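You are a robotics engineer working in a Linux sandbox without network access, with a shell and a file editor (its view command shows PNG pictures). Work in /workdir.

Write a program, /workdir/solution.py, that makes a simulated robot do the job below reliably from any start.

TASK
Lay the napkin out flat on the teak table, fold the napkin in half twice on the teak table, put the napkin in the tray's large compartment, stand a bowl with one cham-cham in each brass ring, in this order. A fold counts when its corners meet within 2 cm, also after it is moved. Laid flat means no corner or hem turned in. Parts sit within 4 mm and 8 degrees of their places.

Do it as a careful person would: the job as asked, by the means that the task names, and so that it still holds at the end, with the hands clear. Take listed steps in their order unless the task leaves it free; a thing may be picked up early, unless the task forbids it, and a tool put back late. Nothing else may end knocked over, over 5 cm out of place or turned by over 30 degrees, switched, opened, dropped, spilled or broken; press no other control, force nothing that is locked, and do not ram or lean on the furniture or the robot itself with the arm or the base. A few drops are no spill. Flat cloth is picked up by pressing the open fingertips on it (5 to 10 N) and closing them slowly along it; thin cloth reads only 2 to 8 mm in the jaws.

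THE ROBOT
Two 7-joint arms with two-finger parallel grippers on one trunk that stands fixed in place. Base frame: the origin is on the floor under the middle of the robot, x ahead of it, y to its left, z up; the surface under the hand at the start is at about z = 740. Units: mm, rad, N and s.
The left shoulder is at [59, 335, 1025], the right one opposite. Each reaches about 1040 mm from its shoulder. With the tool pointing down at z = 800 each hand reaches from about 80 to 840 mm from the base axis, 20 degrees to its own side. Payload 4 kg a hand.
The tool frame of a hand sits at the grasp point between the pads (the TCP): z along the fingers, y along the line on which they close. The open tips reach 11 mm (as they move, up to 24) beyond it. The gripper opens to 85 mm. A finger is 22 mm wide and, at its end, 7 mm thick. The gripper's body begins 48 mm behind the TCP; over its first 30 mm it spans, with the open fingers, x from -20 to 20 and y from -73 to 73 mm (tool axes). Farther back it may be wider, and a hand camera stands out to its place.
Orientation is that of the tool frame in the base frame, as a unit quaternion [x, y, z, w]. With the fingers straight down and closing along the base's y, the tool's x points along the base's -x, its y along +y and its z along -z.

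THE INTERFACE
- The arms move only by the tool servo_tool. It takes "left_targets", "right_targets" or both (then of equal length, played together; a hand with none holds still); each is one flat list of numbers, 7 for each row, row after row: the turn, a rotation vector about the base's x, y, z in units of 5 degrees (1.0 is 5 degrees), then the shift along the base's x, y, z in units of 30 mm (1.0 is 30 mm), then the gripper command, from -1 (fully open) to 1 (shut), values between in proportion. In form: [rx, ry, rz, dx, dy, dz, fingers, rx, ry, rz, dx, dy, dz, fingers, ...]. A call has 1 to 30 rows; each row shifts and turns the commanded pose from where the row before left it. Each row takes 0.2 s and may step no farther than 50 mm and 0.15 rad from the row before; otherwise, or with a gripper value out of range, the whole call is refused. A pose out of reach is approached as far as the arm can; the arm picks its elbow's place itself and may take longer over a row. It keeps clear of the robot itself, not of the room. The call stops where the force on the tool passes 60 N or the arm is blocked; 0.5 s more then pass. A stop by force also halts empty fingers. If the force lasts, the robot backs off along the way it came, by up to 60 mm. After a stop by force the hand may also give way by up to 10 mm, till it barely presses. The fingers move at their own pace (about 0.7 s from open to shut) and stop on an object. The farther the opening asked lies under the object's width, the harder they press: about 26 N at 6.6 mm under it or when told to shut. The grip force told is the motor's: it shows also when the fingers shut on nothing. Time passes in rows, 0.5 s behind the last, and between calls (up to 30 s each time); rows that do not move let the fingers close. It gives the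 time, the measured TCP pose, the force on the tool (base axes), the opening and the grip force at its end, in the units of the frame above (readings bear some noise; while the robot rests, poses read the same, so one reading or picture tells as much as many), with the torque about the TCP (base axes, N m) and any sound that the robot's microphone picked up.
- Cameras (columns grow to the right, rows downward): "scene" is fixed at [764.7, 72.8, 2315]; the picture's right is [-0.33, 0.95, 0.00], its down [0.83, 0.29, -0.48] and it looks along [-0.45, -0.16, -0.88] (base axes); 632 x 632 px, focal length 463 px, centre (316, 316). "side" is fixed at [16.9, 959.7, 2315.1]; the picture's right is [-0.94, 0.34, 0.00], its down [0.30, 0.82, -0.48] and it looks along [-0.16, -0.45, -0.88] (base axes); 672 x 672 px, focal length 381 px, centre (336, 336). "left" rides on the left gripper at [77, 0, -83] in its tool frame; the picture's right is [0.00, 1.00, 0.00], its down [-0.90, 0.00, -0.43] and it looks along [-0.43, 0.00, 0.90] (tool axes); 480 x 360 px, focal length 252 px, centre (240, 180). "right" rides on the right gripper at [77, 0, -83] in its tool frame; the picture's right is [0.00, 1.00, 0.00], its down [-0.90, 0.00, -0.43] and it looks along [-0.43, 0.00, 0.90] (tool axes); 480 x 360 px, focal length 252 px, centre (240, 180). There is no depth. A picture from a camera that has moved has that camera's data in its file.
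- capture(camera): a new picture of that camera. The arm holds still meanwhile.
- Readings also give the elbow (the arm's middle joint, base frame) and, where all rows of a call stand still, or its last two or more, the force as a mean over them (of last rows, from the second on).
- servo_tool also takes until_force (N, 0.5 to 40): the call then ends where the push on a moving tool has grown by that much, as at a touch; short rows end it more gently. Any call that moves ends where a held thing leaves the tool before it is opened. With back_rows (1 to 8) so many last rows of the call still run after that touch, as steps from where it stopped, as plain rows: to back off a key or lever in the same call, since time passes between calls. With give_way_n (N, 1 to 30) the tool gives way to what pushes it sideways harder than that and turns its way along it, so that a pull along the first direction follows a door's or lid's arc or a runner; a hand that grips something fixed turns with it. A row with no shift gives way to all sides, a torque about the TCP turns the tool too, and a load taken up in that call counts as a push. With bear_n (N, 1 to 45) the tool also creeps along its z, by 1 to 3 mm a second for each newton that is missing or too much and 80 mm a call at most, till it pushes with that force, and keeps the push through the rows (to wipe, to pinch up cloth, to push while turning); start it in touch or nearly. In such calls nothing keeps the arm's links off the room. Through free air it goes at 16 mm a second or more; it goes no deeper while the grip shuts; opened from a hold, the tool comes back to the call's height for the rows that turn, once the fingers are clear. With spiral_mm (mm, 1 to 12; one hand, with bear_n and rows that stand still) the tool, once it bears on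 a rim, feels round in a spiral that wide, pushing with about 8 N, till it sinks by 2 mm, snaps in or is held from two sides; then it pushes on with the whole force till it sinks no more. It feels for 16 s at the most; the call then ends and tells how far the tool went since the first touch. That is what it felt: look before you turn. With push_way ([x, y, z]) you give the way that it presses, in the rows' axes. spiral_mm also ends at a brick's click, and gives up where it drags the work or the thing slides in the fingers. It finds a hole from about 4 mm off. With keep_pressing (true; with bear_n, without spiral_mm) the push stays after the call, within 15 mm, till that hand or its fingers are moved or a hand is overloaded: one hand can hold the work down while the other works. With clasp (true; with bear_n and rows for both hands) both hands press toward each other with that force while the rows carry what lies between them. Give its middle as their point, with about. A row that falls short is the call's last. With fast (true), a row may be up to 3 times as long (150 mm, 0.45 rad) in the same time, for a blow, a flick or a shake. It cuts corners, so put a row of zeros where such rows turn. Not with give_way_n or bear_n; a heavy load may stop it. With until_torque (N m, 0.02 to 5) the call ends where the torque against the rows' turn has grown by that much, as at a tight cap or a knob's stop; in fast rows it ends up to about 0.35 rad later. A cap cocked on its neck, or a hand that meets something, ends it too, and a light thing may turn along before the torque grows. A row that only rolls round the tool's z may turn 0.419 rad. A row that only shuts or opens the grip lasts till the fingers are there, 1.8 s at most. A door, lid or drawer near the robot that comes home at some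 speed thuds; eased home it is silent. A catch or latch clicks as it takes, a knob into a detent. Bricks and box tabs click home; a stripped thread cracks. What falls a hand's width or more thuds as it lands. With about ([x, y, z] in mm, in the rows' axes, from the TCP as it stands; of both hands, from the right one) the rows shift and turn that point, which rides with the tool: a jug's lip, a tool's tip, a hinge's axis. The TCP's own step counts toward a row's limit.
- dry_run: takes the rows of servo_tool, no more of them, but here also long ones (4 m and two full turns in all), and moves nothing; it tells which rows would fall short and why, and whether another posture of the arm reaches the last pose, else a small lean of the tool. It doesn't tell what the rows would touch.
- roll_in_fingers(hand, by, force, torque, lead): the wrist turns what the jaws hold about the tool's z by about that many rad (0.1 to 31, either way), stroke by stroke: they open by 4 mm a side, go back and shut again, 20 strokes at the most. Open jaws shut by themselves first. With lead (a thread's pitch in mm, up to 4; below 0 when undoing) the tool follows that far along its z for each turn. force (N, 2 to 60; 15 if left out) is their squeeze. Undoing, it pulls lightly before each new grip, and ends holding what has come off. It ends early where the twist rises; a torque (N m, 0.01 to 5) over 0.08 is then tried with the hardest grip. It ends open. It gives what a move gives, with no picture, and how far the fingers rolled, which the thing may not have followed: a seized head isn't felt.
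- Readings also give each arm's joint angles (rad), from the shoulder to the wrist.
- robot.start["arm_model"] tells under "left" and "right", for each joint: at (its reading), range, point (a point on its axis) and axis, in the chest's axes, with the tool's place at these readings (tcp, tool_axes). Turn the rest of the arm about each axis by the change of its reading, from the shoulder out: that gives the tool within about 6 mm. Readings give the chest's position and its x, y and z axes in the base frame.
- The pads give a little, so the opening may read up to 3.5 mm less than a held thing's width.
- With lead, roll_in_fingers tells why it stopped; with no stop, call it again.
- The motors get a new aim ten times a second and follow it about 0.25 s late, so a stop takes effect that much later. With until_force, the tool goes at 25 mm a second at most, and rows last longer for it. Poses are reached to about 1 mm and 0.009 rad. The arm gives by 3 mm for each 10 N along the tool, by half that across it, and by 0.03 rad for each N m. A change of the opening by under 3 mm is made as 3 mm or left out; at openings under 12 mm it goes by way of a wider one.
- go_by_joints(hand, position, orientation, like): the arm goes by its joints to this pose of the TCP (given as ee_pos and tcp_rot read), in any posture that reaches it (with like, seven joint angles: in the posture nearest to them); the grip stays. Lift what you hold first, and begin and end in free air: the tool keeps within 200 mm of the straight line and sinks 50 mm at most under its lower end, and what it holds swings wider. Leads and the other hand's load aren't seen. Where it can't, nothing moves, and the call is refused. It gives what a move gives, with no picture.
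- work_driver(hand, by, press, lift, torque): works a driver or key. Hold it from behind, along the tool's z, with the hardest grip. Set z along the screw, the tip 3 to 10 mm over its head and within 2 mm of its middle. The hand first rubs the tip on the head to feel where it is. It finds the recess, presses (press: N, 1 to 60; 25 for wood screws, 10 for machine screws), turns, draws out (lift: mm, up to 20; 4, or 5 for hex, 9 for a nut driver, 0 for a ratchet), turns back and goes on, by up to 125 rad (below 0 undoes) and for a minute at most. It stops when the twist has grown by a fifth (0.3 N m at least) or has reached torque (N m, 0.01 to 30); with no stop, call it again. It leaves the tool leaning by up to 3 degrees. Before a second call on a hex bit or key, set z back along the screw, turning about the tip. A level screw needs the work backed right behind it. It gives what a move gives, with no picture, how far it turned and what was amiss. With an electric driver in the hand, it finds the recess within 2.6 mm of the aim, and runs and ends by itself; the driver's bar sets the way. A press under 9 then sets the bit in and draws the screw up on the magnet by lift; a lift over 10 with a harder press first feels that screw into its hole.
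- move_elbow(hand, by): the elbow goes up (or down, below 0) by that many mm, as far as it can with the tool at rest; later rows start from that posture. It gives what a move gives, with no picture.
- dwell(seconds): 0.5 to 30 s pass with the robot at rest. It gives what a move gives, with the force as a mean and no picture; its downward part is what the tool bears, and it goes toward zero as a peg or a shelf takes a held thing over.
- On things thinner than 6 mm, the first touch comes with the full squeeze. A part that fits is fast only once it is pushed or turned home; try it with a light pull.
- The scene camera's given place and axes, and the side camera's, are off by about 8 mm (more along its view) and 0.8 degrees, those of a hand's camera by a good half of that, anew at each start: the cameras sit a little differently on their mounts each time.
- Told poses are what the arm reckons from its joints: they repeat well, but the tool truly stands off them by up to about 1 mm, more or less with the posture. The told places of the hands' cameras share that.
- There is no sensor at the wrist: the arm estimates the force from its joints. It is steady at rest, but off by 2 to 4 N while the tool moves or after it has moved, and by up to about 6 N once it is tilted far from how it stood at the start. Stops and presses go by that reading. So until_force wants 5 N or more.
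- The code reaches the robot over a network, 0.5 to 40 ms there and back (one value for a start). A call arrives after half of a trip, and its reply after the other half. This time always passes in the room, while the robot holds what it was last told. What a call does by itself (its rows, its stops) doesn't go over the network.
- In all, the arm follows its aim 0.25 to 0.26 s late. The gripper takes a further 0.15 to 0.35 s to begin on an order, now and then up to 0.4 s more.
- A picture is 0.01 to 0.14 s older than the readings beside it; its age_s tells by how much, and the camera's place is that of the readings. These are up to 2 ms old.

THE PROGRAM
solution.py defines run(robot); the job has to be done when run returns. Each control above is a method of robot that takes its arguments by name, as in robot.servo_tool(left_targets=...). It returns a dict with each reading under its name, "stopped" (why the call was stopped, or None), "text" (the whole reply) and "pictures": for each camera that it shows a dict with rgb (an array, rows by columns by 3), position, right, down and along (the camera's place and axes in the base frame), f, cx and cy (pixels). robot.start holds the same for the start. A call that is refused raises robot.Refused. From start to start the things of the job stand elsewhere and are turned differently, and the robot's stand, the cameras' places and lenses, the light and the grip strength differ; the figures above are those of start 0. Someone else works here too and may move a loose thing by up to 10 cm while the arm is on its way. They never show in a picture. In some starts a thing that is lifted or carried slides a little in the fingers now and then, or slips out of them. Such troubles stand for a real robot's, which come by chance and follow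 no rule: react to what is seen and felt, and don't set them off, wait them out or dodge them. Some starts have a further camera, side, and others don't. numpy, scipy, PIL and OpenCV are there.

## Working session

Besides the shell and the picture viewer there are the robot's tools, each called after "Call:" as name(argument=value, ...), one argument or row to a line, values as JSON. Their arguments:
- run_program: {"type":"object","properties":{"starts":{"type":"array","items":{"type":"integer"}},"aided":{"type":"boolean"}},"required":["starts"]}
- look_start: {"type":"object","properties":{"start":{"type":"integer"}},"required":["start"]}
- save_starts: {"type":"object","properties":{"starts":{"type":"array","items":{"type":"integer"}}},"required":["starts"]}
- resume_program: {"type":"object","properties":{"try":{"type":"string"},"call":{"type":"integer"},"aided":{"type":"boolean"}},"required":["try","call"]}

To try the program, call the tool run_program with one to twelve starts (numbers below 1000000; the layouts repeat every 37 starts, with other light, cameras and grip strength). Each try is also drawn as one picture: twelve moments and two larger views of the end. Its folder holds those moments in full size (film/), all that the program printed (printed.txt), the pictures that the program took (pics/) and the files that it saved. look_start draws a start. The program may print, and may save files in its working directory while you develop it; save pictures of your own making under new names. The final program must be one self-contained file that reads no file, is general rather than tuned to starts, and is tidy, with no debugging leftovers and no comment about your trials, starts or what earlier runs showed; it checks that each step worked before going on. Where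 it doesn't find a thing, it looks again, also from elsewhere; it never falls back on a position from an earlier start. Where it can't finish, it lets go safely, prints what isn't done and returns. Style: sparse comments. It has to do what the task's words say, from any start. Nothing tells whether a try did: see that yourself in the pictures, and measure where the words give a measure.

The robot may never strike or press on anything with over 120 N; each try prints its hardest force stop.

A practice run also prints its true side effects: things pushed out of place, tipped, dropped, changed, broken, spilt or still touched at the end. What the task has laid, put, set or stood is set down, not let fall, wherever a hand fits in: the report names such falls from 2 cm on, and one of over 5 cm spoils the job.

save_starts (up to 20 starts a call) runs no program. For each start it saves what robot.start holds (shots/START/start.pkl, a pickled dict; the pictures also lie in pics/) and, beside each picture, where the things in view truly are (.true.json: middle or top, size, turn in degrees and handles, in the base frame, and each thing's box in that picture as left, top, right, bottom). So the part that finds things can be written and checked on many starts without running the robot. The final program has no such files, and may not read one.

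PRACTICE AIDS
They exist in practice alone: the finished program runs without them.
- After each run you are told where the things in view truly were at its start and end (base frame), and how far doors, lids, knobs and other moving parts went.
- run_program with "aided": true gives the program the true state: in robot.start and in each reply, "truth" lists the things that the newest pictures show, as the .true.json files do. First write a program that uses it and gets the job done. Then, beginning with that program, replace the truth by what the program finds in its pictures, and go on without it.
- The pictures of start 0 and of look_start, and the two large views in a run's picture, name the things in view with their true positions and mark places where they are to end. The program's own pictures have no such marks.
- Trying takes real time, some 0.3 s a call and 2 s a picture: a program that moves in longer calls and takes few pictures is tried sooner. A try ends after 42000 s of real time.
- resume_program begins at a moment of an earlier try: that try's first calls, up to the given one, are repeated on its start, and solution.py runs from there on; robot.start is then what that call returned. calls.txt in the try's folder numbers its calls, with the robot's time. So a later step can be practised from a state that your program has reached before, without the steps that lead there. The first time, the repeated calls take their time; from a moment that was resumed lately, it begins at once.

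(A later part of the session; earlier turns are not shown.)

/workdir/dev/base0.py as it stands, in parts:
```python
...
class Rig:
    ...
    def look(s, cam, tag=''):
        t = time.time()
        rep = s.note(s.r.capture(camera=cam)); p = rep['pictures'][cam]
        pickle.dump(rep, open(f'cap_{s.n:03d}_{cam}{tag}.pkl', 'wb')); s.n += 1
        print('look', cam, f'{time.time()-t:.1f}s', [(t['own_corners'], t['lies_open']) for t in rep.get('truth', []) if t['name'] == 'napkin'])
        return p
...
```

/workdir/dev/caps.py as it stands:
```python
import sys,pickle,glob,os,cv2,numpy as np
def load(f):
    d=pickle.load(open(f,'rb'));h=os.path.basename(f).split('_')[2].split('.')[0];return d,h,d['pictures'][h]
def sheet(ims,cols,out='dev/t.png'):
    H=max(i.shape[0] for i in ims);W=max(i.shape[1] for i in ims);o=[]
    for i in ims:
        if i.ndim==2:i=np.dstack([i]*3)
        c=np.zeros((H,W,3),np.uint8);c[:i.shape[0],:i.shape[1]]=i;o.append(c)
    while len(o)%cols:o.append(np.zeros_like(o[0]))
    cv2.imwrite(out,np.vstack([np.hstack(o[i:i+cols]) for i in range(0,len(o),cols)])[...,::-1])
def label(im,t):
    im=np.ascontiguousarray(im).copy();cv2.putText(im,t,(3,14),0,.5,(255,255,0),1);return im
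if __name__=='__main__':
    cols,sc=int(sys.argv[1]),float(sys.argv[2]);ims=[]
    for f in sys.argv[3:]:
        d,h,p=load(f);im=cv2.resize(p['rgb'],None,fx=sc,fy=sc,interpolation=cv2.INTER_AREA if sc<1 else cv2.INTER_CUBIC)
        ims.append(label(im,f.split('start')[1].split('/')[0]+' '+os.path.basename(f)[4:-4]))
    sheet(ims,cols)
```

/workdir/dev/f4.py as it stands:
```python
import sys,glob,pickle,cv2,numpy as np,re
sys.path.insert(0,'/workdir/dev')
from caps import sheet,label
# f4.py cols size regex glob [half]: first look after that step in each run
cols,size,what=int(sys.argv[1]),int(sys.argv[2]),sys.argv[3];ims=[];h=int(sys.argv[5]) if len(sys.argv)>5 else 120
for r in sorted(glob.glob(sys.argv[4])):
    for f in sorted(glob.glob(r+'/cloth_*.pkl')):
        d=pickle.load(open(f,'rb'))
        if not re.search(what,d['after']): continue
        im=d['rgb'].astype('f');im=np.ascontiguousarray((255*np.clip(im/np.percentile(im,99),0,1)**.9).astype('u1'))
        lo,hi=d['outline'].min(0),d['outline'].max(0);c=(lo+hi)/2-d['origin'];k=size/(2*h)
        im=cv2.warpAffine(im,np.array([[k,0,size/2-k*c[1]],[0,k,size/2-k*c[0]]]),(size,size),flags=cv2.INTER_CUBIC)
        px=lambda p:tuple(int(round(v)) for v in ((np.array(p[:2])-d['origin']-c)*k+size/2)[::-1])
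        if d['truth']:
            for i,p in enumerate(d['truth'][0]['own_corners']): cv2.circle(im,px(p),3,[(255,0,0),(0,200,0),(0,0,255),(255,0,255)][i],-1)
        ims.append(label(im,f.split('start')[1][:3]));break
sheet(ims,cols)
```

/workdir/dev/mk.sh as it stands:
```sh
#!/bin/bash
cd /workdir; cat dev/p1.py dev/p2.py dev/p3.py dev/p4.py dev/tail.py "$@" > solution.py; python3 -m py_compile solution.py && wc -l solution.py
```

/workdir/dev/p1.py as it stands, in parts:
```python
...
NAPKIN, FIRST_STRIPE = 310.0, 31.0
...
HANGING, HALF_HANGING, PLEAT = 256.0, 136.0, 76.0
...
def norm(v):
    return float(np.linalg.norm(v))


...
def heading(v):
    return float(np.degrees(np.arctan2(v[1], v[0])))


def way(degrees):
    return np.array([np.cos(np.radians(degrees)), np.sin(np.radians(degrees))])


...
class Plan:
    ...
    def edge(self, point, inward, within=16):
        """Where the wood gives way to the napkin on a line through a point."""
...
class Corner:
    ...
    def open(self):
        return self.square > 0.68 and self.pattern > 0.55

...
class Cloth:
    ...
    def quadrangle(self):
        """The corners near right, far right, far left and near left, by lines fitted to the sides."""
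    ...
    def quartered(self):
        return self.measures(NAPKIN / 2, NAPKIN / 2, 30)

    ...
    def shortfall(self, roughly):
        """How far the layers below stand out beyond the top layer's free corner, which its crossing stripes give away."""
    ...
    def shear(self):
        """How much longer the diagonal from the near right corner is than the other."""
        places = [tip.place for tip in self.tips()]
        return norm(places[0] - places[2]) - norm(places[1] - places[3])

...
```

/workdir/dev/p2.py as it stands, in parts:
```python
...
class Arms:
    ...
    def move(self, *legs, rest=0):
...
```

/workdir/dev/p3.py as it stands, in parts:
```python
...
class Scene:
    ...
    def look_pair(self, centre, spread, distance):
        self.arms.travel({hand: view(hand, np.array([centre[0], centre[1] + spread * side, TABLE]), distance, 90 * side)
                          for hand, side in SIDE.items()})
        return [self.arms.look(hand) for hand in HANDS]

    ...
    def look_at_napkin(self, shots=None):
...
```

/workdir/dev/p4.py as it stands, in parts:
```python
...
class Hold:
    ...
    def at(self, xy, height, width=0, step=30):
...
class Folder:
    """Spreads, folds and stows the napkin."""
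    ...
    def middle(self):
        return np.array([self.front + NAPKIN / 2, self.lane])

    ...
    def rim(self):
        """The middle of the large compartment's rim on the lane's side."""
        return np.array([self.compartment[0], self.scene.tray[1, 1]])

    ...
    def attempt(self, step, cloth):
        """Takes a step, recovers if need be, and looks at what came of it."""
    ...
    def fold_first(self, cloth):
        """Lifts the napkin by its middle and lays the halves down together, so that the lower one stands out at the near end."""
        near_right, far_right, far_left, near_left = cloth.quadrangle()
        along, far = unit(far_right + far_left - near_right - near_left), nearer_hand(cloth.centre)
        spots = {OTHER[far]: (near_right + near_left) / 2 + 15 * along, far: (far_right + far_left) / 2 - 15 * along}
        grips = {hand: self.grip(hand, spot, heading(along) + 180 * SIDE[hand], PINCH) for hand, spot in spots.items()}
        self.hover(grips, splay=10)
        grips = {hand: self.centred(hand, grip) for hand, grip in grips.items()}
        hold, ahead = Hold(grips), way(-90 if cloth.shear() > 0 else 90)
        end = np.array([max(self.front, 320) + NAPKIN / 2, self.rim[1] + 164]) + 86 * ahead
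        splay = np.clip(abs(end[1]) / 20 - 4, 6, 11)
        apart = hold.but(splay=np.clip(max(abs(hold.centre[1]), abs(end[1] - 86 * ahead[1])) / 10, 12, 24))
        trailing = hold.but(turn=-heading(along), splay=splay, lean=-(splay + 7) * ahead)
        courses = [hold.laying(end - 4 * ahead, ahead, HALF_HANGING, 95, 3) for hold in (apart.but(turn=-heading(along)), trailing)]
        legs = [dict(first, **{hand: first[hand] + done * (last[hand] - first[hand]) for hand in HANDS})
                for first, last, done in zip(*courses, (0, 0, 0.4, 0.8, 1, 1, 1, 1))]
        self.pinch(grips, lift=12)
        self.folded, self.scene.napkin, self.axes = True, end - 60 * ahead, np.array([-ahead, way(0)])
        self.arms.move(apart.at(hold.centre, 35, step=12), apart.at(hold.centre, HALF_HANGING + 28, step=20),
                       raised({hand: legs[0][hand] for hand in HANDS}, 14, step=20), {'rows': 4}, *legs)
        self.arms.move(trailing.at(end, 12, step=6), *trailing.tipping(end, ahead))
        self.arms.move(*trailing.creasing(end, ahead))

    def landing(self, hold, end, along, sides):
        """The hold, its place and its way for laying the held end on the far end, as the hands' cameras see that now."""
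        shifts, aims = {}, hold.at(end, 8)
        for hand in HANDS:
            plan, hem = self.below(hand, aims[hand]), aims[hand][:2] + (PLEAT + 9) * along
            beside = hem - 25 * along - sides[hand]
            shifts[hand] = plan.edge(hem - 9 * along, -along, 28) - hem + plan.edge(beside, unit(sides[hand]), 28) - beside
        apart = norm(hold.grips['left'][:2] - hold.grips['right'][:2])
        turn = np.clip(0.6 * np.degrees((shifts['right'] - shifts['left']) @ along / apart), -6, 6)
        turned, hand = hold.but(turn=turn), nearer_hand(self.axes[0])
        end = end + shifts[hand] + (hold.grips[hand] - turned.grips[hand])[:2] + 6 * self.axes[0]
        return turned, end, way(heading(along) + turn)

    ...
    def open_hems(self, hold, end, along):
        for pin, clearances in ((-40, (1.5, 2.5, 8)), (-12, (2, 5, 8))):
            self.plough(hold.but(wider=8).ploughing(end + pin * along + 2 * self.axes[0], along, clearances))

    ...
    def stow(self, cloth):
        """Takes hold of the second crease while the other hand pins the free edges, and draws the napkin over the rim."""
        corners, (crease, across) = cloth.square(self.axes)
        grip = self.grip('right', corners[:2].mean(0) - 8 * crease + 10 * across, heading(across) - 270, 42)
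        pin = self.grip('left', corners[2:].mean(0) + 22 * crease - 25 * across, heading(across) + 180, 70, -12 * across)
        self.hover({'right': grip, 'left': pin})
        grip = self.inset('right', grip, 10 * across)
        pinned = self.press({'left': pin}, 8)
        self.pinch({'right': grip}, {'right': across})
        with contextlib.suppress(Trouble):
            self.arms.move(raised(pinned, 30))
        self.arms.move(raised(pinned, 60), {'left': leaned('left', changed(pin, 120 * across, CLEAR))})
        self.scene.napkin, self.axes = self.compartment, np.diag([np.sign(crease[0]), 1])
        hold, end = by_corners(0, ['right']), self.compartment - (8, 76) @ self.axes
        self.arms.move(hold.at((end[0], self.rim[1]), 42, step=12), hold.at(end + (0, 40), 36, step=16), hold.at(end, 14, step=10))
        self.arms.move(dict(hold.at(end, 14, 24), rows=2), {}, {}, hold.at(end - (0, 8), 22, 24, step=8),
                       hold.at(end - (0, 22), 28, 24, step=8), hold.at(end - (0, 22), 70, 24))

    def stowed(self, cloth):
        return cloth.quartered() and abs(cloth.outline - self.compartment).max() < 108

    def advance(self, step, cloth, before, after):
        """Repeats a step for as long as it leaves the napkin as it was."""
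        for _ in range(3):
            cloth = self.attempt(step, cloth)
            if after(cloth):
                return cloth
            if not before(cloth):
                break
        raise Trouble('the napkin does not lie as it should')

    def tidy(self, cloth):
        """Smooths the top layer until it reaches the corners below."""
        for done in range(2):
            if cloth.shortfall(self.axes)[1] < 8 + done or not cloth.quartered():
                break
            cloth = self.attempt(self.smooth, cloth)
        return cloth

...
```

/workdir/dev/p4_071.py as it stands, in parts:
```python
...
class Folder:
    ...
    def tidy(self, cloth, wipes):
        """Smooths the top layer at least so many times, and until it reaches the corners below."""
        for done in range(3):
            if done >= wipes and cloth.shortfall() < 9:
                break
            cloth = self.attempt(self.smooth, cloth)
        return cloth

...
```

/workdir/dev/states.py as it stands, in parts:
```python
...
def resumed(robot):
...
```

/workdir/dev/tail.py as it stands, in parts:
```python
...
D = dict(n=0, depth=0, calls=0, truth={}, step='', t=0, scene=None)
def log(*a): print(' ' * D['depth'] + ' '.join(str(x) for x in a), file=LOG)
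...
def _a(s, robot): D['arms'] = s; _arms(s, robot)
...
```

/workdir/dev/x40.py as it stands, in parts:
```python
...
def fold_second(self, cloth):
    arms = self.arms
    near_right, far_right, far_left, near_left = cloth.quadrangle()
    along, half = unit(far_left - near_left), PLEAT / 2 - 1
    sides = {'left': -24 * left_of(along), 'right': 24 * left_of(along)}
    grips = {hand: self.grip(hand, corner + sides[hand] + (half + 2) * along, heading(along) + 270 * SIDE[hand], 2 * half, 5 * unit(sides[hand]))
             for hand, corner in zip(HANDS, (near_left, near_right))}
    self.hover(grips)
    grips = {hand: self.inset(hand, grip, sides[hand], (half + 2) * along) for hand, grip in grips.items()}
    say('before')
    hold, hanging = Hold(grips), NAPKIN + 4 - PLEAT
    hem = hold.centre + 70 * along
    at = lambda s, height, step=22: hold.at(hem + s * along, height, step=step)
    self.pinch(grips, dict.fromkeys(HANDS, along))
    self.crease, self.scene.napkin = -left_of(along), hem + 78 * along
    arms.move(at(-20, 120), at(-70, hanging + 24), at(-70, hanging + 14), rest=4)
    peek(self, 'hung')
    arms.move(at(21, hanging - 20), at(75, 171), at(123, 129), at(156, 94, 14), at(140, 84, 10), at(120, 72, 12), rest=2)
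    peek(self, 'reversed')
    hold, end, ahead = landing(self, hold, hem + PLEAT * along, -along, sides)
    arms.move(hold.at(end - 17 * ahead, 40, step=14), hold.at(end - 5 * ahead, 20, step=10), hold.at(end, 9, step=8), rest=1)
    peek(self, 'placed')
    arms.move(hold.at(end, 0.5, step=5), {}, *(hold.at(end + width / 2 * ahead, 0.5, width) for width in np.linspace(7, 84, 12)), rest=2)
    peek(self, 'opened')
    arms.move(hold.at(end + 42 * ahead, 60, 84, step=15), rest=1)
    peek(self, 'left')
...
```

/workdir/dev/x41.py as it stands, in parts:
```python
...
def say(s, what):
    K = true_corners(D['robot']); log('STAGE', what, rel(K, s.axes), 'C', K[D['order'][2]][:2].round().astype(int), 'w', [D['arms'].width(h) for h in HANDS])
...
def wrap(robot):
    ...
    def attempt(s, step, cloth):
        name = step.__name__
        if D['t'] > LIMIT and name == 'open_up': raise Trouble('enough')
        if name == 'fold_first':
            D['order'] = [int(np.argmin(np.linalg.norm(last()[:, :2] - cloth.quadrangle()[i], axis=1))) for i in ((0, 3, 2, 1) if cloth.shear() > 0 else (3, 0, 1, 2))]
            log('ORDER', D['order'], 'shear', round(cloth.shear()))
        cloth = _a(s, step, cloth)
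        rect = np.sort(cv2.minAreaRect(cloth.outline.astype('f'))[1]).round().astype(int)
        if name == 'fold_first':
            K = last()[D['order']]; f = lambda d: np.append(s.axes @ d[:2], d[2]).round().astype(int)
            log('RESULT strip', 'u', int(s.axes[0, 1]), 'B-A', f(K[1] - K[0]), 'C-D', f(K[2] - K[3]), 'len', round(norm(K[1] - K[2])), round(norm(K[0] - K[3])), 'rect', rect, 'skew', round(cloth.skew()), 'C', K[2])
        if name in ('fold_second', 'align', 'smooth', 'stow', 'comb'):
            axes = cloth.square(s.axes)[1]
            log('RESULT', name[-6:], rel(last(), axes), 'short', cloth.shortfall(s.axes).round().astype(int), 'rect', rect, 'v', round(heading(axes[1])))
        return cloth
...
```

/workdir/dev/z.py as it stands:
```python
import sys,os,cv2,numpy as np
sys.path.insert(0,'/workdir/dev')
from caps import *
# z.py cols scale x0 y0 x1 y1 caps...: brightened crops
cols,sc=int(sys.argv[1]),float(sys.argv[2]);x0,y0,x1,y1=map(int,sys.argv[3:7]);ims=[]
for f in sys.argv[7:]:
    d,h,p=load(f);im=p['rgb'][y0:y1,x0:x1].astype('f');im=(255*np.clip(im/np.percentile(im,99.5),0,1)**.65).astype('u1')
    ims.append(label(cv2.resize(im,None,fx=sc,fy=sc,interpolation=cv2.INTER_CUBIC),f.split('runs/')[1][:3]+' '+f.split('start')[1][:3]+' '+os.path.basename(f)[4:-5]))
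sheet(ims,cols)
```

View /workdir/dev/t.png

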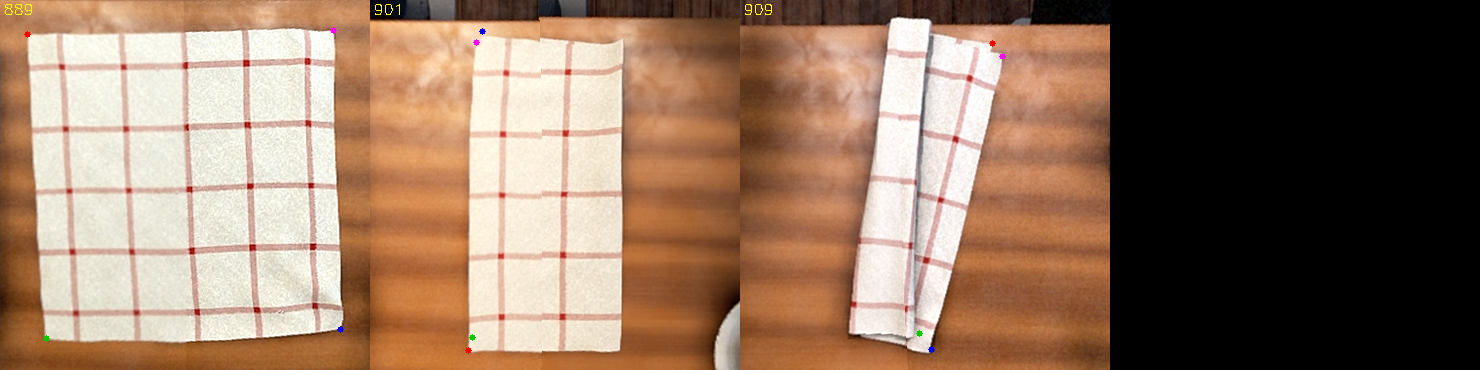

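```bash
cd /workdir; for d in runs/109_* runs/107_*; do grep -B30 -A22 'STAGE stow held' $d/log.txt | grep -E 'RESULT|STAGE stow' | grep -B1 -A1 'stow held' | sed 's/^ *//; s/RESULT //; s/STAGE //; s/  */ /g; s/\[ /[/g; s/ short.*//; s/ C \[[^]]*\]//; s/max //' | tr '\n' '|' | sed "s/^/${d##*start} /"; echo; done | grep .; python3 dev/f4.py 6 250 stow 'runs/109_*' 120
```

```text
888 smooth 17 A [7 -6] B [12 -8] D [-5 -9] z [3 1 2 1]|stow held 18 A [7 -5] B [12 -8] D [-6 -9] z [4 2 1 0] w [69.6, 3.5]|stow 33 A [18 -26] B [20 -25] D [-6 -4] z [6 5 8 7]|
889 stow 31 A [6 -8] B [6 0] D [-24 -4] z [10 7 3 1]|stow held 31 A [4 -8] B [5 0] D [-25 -5] z [9 3 0 0] w [69.5, 2.0]|stow 46 A [9 -24] B [9 -11] D [-24 6] z [16 11 6 5]|
890 smooth 22 A [12 10] B [18 4] D [-2 -5] z [2 1 1 1]|stow held 22 A [10 13] B [16 7] D [-1 -5] z [5 1 0 0] w [70.3, 12.0]|stow 21 A [15 5] B [18 4] D [-3 -1] z [7 5 5 5]|
892 smooth 14 A [6 -13] B [6 -10] D [-4 -9] z [3 2 1 1]|stow held 14 A [6 -13] B [6 -9] D [-4 -9] z [3 3 2 0] w [69.9, 2.1]|stow 25 A [-1 -25] B [-2 -17] D [-5 -4] z [8 7 5 5]|
894 align 19 A [12 -9] B [12 -5] D [-5 -8] z [9 1 3 1]|stow held 19 A [11 -10] B [12 -7] D [-7 -8] z [2 1 1 0] w [69.5, 1.6]|stow 15 A [9 -9] B [8 -4] D [-5 -7] z [12 6 8 6]|
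898 smooth 22 A [4 -20] B [7 -11] D [1 -7] z [8 18 1 1]|stow held 21 A [7 -20] B [10 -5] D [3 -7] z [3 5 1 0] w [70.7, 8.7]|stow 34 A [11 -30] B [10 -11] D [1 -4] z [18 19 5 5]|
899 smooth 17 A [7 -2] B [11 -2] D [-4 -11] z [4 1 2 1]|stow held 18 A [9 -1] B [12 0] D [-2 -10] z [3 1 1 0] w [69.5, 2.3]|stow 30 A [13 -26] B [8 -2] D [-5 -4] z [7 5 6 5]|
902 align 23 A [9 -12] B [11 -2] D [-8 -7] z [15 2 3 1]|stow held 21 A [10 -9] B [12 -1] D [-8 -7] z [4 1 1 0] w [70.8, 3.2]|stow 29 A [15 -22] B [10 -2] D [-7 -5] z [12 6 7 5]|
903 smooth 23 A [-2 7] B [7 -10] D [-4 -8] z [16 4 1 1]|stow held 22 A [-2 10] B [8 -10] D [-4 -9] z [3 1 0 0] w [69.5, 2.9]|stow 19 A [8 -9] B [9 -17] D [-5 -5] z [11 7 6 5]|
912 smooth 39 A [8 -20] B [14 -36] D [2 -10] z [22 6 1 1]|stow held 39 A [12 -16] B [20 -33] D [3 -9] z [2 2 2 0] w [70.0, 1.7]|stow 45 A [19 -40] B [15 -40] D [6 -6] z [13 10 5 5]|
851 align 90 A [2 -85] B [7 -13] D [-1 5] z [5 1 3 1]|stow held 91 A [-4 -87] B [9 -13] D [-1 4] z [4 1 1 0] w [70.0, 2.4]|stow 94 A [-1 -88] B [7 -10] D [-1 6] z [8 5 6 5]|
854 smooth 11 A [2 4] B [2 5] D [-5 2] z [12 6 4 4]|stow held 9 A [2 5] B [2 4] D [-5 2] z [5 2 1 0] w [70.0, 2.3]|stow 19 A [6 -13] B [2 4] D [-4 1] z [15 9 7 7]|
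855 smooth 13 A [4 -3] B [-2 4] D [2 8] z [7 3 2 1]|stow held 12 A [4 -3] B [-3 4] D [2 8] z [3 1 1 0] w [69.2, 1.5]|stow 32 A [9 -27] B [-4 2] D [4 5] z [7 7 6 5]|
859 smooth 17 A [6 -3] B [6 4] D [-3 4] z [13 2 2 1]|stow held 16 A [5 -3] B [6 4] D [-3 4] z [12 2 1 0] w [68.0, 2.7]|stow 22 A [2 -14] B [3 1] D [-2 3] z [18 7 6 5]|
861 align 70 A [-28 25] B [-4 -40] D [2 5] z [1 7 2 1]|stow held 70 A [-31 23] B [0 -40] D [4 4] z [1 7 2 1] w [69.5, 5.2]|stow 69 A [-31 16] B [-3 -47] D [4 2] z [5 10 6 5]|
862 smooth 16 A [9 0] B [12 4] D [0 11] z [7 4 2 1]|stow held 15 A [9 0] B [12 4] D [0 10] z [6 3 1 0] w [69.6, 12.4]|stow 21 A [9 -8] B [11 -1] D [1 10] z [12 8 6 5]|
864 smooth 28 A [13 -16] B [8 2] D [2 10] z [7 10 2 1]|stow held 28 A [13 -16] B [8 3] D [2 10] z [2 3 1 1] w [71.0, 2.0]|stow 32 A [5 -25] B [2 2] D [4 6] z [11 13 6 5]|
871 align 16 A [2 16] B [6 10] D [0 0] z [2 3 2 1]|stow held 17 A [2 17] B [5 10] D [0 0] z [2 2 1 0] w [69.7, 2.5]|stow 12 A [7 8] B [7 6] D [1 -1] z [10 9 8 5]|
```

View /workdir/dev/t.png

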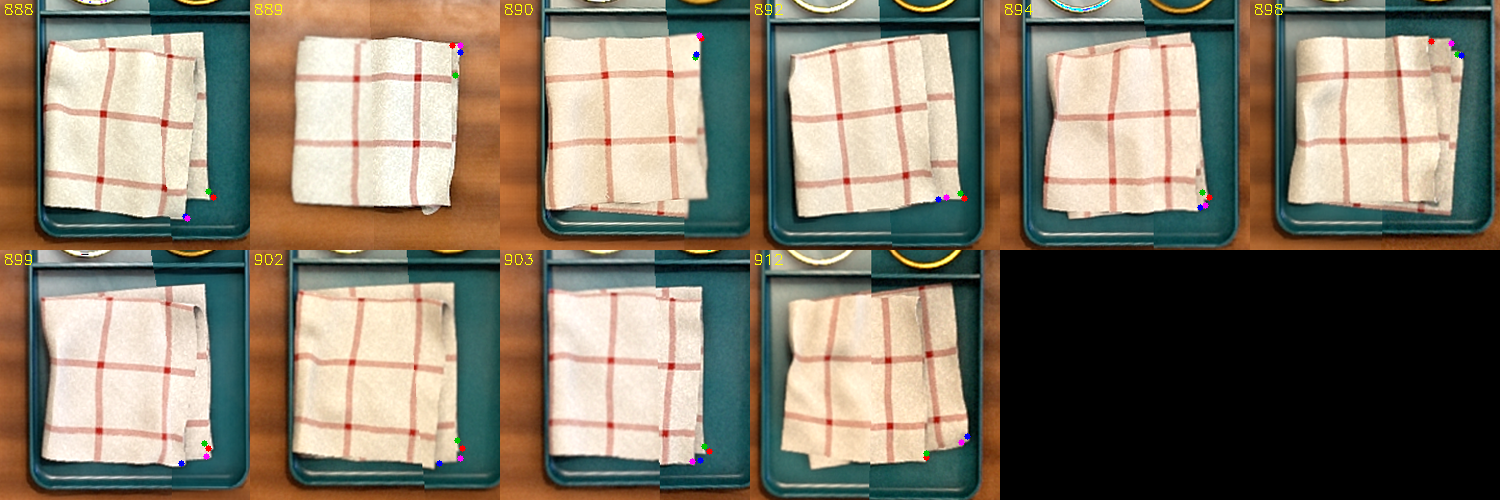

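```bash
cd /workdir; cat dev/x42.py dev/emb.py dev/r.sh; ls runs/109_start{899,888,892}/state*stow*
```

```text
def trial(robot):
    scene, folder = resumed(robot)
    wrap(robot)
    cloth = scene.look_at_napkin()
    cloth = folder.attempt(folder.fold_second, cloth)
    cloth = folder.finish(cloth)
    cloth = folder.tidy(folder.attempt(folder.stow, cloth))
# usage: emb.py state.pkl... -> dev/states.py  (states as literals, keyed by (start, call))
import sys,pickle,base64,re
out={}
for f in sys.argv[1:]:
    s=int(f.split('start')[1].split('/')[0]);out[s]=base64.b64encode(open(f,'rb').read()).decode()
open('/workdir/dev/states.py','w').write('STATES = '+repr(out)+'''
def resumed(robot):
    import base64
    d = pickle.loads(base64.b64decode(STATES[START]))
    arms = Arms.__new__(Arms); arms.robot, arms.reading, arms.offsets, arms.pose = robot, dict(robot.start), d['offsets'], d['pose']; D['arms'] = arms; arms.drift, arms.wall = {}, d['table'][1, 0] + 5
    scene = Scene(arms)
    for k in ('table', 'tray', 'plate', 'bowls', 'napkin'): setattr(scene, k, d[k])
    folder = Folder(scene, Server(scene)); D['order'] = d.get('order') or ORDERS.get(START)
    folder.axes = np.array([(0., 1), (1, 0)]) if d.get('axes') is None else d['axes']
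    return scene, folder
def side_pose(hand, at, direction, distance=300, lean=60):
    d = way(direction); p = pose((0, 0), 0, nearest([direction + 180 + k * 360 for k in (-1, 0, 1)], 180 * SIDE[hand]), OPEN, lean * d)
    tcp, turn = tool_frame(p)
    p[:3] = at - turn.apply(CAMERA_AT + distance * np.array([-0.174, 0, 0.985])) - tcp
    return p
''')
orders={}
for f in sys.argv[1:]:
    m=re.search(r'ORDER (\[.*?\])',open(f.rsplit('/',1)[0]+'/log.txt').read())
    if m: orders[int(f.split('start')[1].split('/')[0])]=eval(m[1])
open('/workdir/dev/states.py','a').write('ORDERS = %r\n'%orders)
#!/bin/bash
# r.sh run n: stage lines + last n pictures of each hand
cd /workdir; date +%T; d=$(ls -d runs/$1_* | tail -1); grep -hE 'STAGE|RESULT|TROUB|Error' $d/log.txt | sed 's/^ *//' | cut -c1-160
python3 dev/z.py $2 ${4:-0.8} 60 20 420 300 $(ls $d/cap_*left_${3:-fold_second}.pkl | tail -$2) $(ls $d/cap_*right_${3:-fold_second}.pkl | tail -$2)
runs/109_start888/state_112_stow.pkl
runs/109_start892/state_106_stow.pkl
runs/109_start899/state_112_stow.pkl
```

```bash
cd /workdir; python3 - <<'E'
s=open('dev/p4.py').read()
def rep(a,b):
    global s
    assert s.count(a)==1,(a,s.count(a)); s=s.replace(a,b)
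rep("+ 6 * self.axes[0]","- 5 * self.axes[0]")
rep("(PLEAT + 9) * along","PLEAT * along"); rep("hem - 25 * along","hem - 16 * along"); rep("plan.edge(hem - 9 * along, -along, 28)","plan.edge(hem, -along, 28)")
rep("heading(across) - 270, 42)","heading(across) - 270, 42, 4 * min(self.misses, 2) * across)")
a=s.index("        self.arms.move(hold.at((end[0], self.rim[1]), 42"); b=s.index("    def stowed(")
s=s[:a]+'''        self.arms.move(hold.at((end[0], self.rim[1]), 42, step=12), hold.at(end + (0, 40), 36, step=16), hold.at(end, 14, step=10))
        self.let_crease_go(hold, end)

    def let_crease_go(self, hold, end):
        self.arms.move(dict(hold.at(end, 14, 24), rows=2), {}, {}, hold.at(end - (0, 8), 22, 24, step=8),
                       hold.at(end - (0, 22), 28, 24, step=8), hold.at(end - (0, 22), 70, 24))

'''+s[b:]
open('dev/p4.py','w').write(s)
E
cat > dev/x48.py <<'E'
def trial(robot):
    scene, folder = resumed(robot)
    wrap(robot); arms = folder.arms
    def see(w): say(folder, w); arms.look('right')
    def go(s, hold, end):
        see('dragged')
        arms.move(dict(hold.at(end, 14, 24), rows=2), {}, {}); see('opened')
        arms.move(hold.at(end - (0, 8), 22, 24, step=8)); see('tip1')
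        arms.move(hold.at(end - (0, 22), 28, 24, step=8)); see('tip2')
        arms.move(hold.at(end - (0, 22), 70, 24)); see('up')
    Folder.let_crease_go = go
    cloth = scene.look_at_napkin()
    cloth = folder.tidy(folder.attempt(folder.stow, cloth))
E
python3 dev/emb.py runs/109_start888/state_112_stow.pkl runs/109_start892/state_106_stow.pkl runs/109_start899/state_112_stow.pkl; dev/mk.sh dev/states.py dev/x41.py dev/x48.py
```

```text
1726 solution.py
```

Call:
resume_program(
  try="109_start899",
  call=112,
  aided=true,
)

```text
start 899: the program ran to its end; ended at 270 s after 52 calls; force stops 0; side effects: none; picture: runs/110_start899/film.png
truly, at the start (base frame, mm): napkin middle [628.0, -113.0, 765.0], its own corners [[734.0, -132.0, 741.0], [714.0, -39.0, 741.0], [588.0, -21.0, 742.0], [547.0, -219.0, 741.0]], 29% lying open; teak table top [683.0, -92.0, 740.0], turned 90.0 degrees; tray's large compartment top [634.0, -400.0, 744.0], turned 90.0 degrees; steel katori bowl middle [517.0, 344.0, 754.0], turned -40.0 degrees; coconut cham-cham middle [727.0, 206.0, 755.0], turned -154.0 degrees; steel katori bowl middle [482.0, 144.0, 754.0], turned -150.0 degrees; coconut cham-cham middle [751.0, 156.0, 755.0], turned -154.0 degrees; teal tray middle [583.0, -400.0, 749.0], turned -90.0 degrees; sweets plate middle [739.0, 181.0, 748.0], turned 116.0 degrees
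truly, at the end (base frame, mm): napkin middle [639.0, -398.0, 747.0], its own corners [[697.0, -311.0, 746.0], [693.0, -316.0, 745.0], [707.0, -321.0, 746.0], [705.0, -313.0, 745.0]], 26% lying open; teak table top [683.0, -92.0, 740.0], turned 90.0 degrees; tray's large compartment top [634.0, -400.0, 744.0], turned 90.0 degrees; steel katori bowl middle [517.0, 344.0, 754.0], turned -40.0 degrees; coconut cham-cham middle [727.0, 206.0, 755.0], turned -154.0 degrees; steel katori bowl middle [482.0, 144.0, 754.0], turned -150.0 degrees; coconut cham-cham middle [751.0, 156.0, 755.0], turned -154.0 degrees; teal tray middle [583.0, -400.0, 749.0], turned -90.0 degrees
```

```bash
cd /workdir; d=$(ls -d runs/110_*); grep -hE 'STAGE|RESULT|TROUB|Error' $d/log.txt | sed 's/^ *//' | cut -c1-140; python3 dev/z.py 3 1.3 60 60 420 330 $d/cap_*right_stow.pkl
```

```text
STAGE stow held max 18  A [ 8 -2] B [12 -1] D [ -2 -11] z [3 1 1 0] C [712 -82] w [69.9, 2.3]
STAGE dragged max 31  A [ 15 -27] B [ 8 -2] D [-5 -4] z [7 5 6 5] C [ 705 -332] w [69.2, 2.3]
STAGE opened max 31  A [ 15 -27] B [ 8 -2] D [-5 -4] z [7 5 6 5] C [ 705 -332] w [69.2, 24.4]
STAGE tip1 max 31  A [ 15 -27] B [ 8 -2] D [-5 -4] z [7 5 6 5] C [ 705 -332] w [69.2, 24.4]
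STAGE tip2 max 31  A [ 15 -27] B [ 8 -2] D [-5 -4] z [7 5 6 5] C [ 705 -332] w [69.2, 24.4]
STAGE up max 31  A [ 15 -27] B [ 8 -2] D [-5 -4] z [7 5 6 5] C [ 705 -332] w [69.2, 24.4]
RESULT stow max 31  A [ 14 -27] B [ 8 -2] D [-5 -4] z [7 5 6 5] short [ 0 19] rect [163 175] v 92
RESULT smooth max 17  A [ 10 -13] B [ 8 -3] D [-4 -4] z [6 5 6 5] short [ 0 10] rect [163 170] v 96
RESULT smooth max 15  A [  8 -11] B [ 8 -3] D [-5 -4] z [6 5 6 5] short [ 0 10] rect [163 169] v 99
```

View /workdir/dev/t.png

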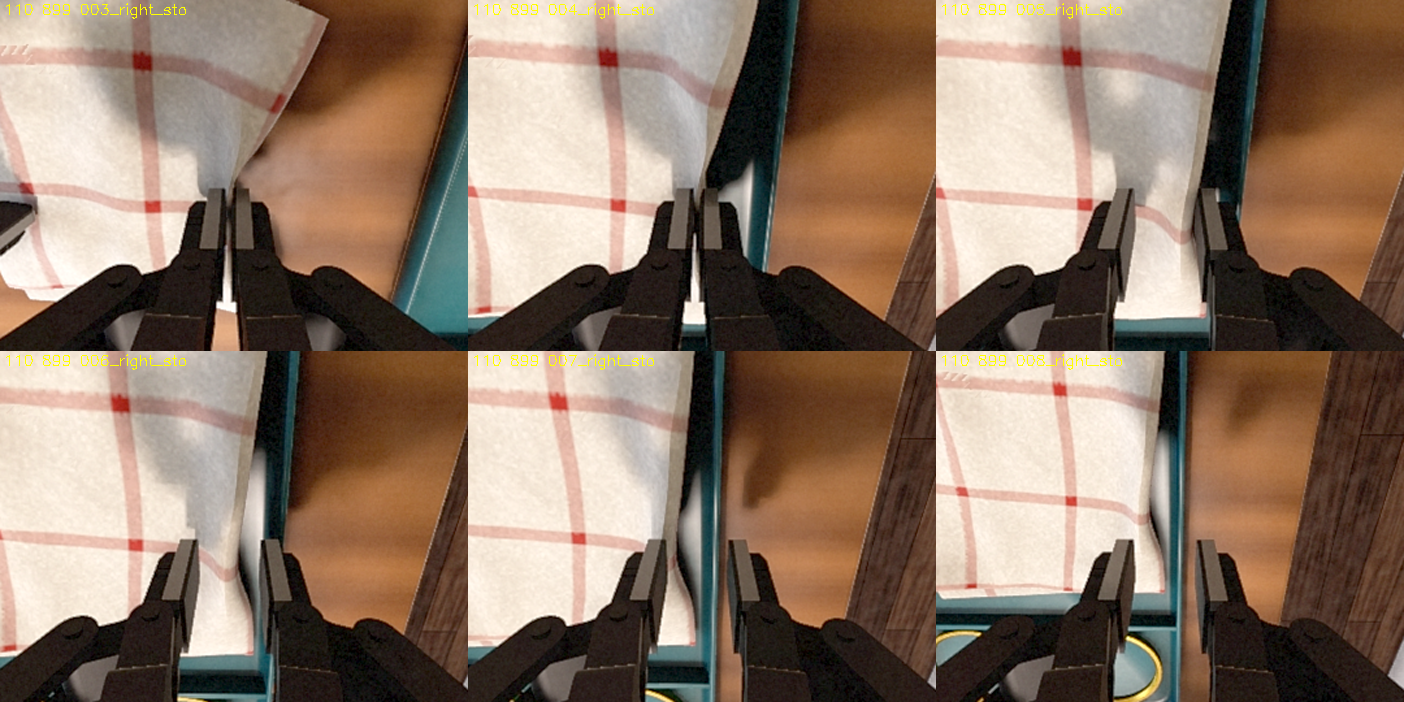

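```bash
cd /workdir; python3 - <<'E'
s=open('dev/p4.py').read()
def rep(a,b):
    global s
    assert s.count(a)==1,(a,s.count(a)); s=s.replace(a,b)
rep('''        self.let_crease_go(hold, end)

    def let_crease_go(self, hold, end):
''','')
rep("((-40, (1.5, 2.5, 8)), (-12, (2, 5, 8)))","((-54, (1.5, 2, 4)), (-36, (1.5, 2.5, 8)), (-12, (2, 5, 8)))")
rep('''        end = np.array([max(self.front, 320) + NAPKIN / 2, self.rim[1] + 164]) + 86 * ahead
''','''        middle = np.array([max(self.front, 320) + NAPKIN / 2, self.rim[1] + 164])
        if abs(middle[1]) + 86 > 0.9 * (middle[0] - 140):
            ahead = way(-90 * np.sign(middle[1]))
        end = middle + 86 * ahead
''')
rep("abs(end[1] - 86 * ahead[1])","abs(middle[1])")
rep('''            cloth = self.attempt(step, cloth)
            if after(cloth):
''','''            cloth = self.attempt(step, cloth)
            if not after(cloth) and not before(cloth):
                cloth = self.scene.look_at_napkin(self.scene.look_pair(cloth.centre - (70, 0), 130, 400))
            if after(cloth):
''')
rep('''        for done in range(2):
            if cloth.shortfall(self.axes)[1] < 8 + done or not cloth.quartered():
''','''        for done in range(3):
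            if cloth.shortfall(self.axes)[1] < 7 + 2 * done or not cloth.quartered():
''')
rep("self.compartment - (8, 76) @ self.axes","self.compartment - (8, 70) @ self.axes")
open('dev/p4.py','w').write(s)
s=open('dev/x41.py').read()
a=s.index("        if name == 'fold_first':\n            D['order']"); b=s.index("        rect = ")
s=s[:a]+'''        if name == 'fold_first': K0, Q0, sh = last(), cloth.quadrangle(), cloth.shear()
        cloth = _a(s, step, cloth)
        if name == 'fold_first':
            D['order'] = [int(np.argmin(np.linalg.norm(K0[:, :2] - Q0[i], axis=1))) for i in ((0, 3, 2, 1) if s.axes[0, 1] > 0 else (3, 0, 1, 2))]
            log('ORDER', D['order'], 'shear', round(sh))
'''+s[b:]
open('dev/x41.py','w').write(s)
E
dev/mk.sh dev/x41.py
```

```text
1700 solution.py
```

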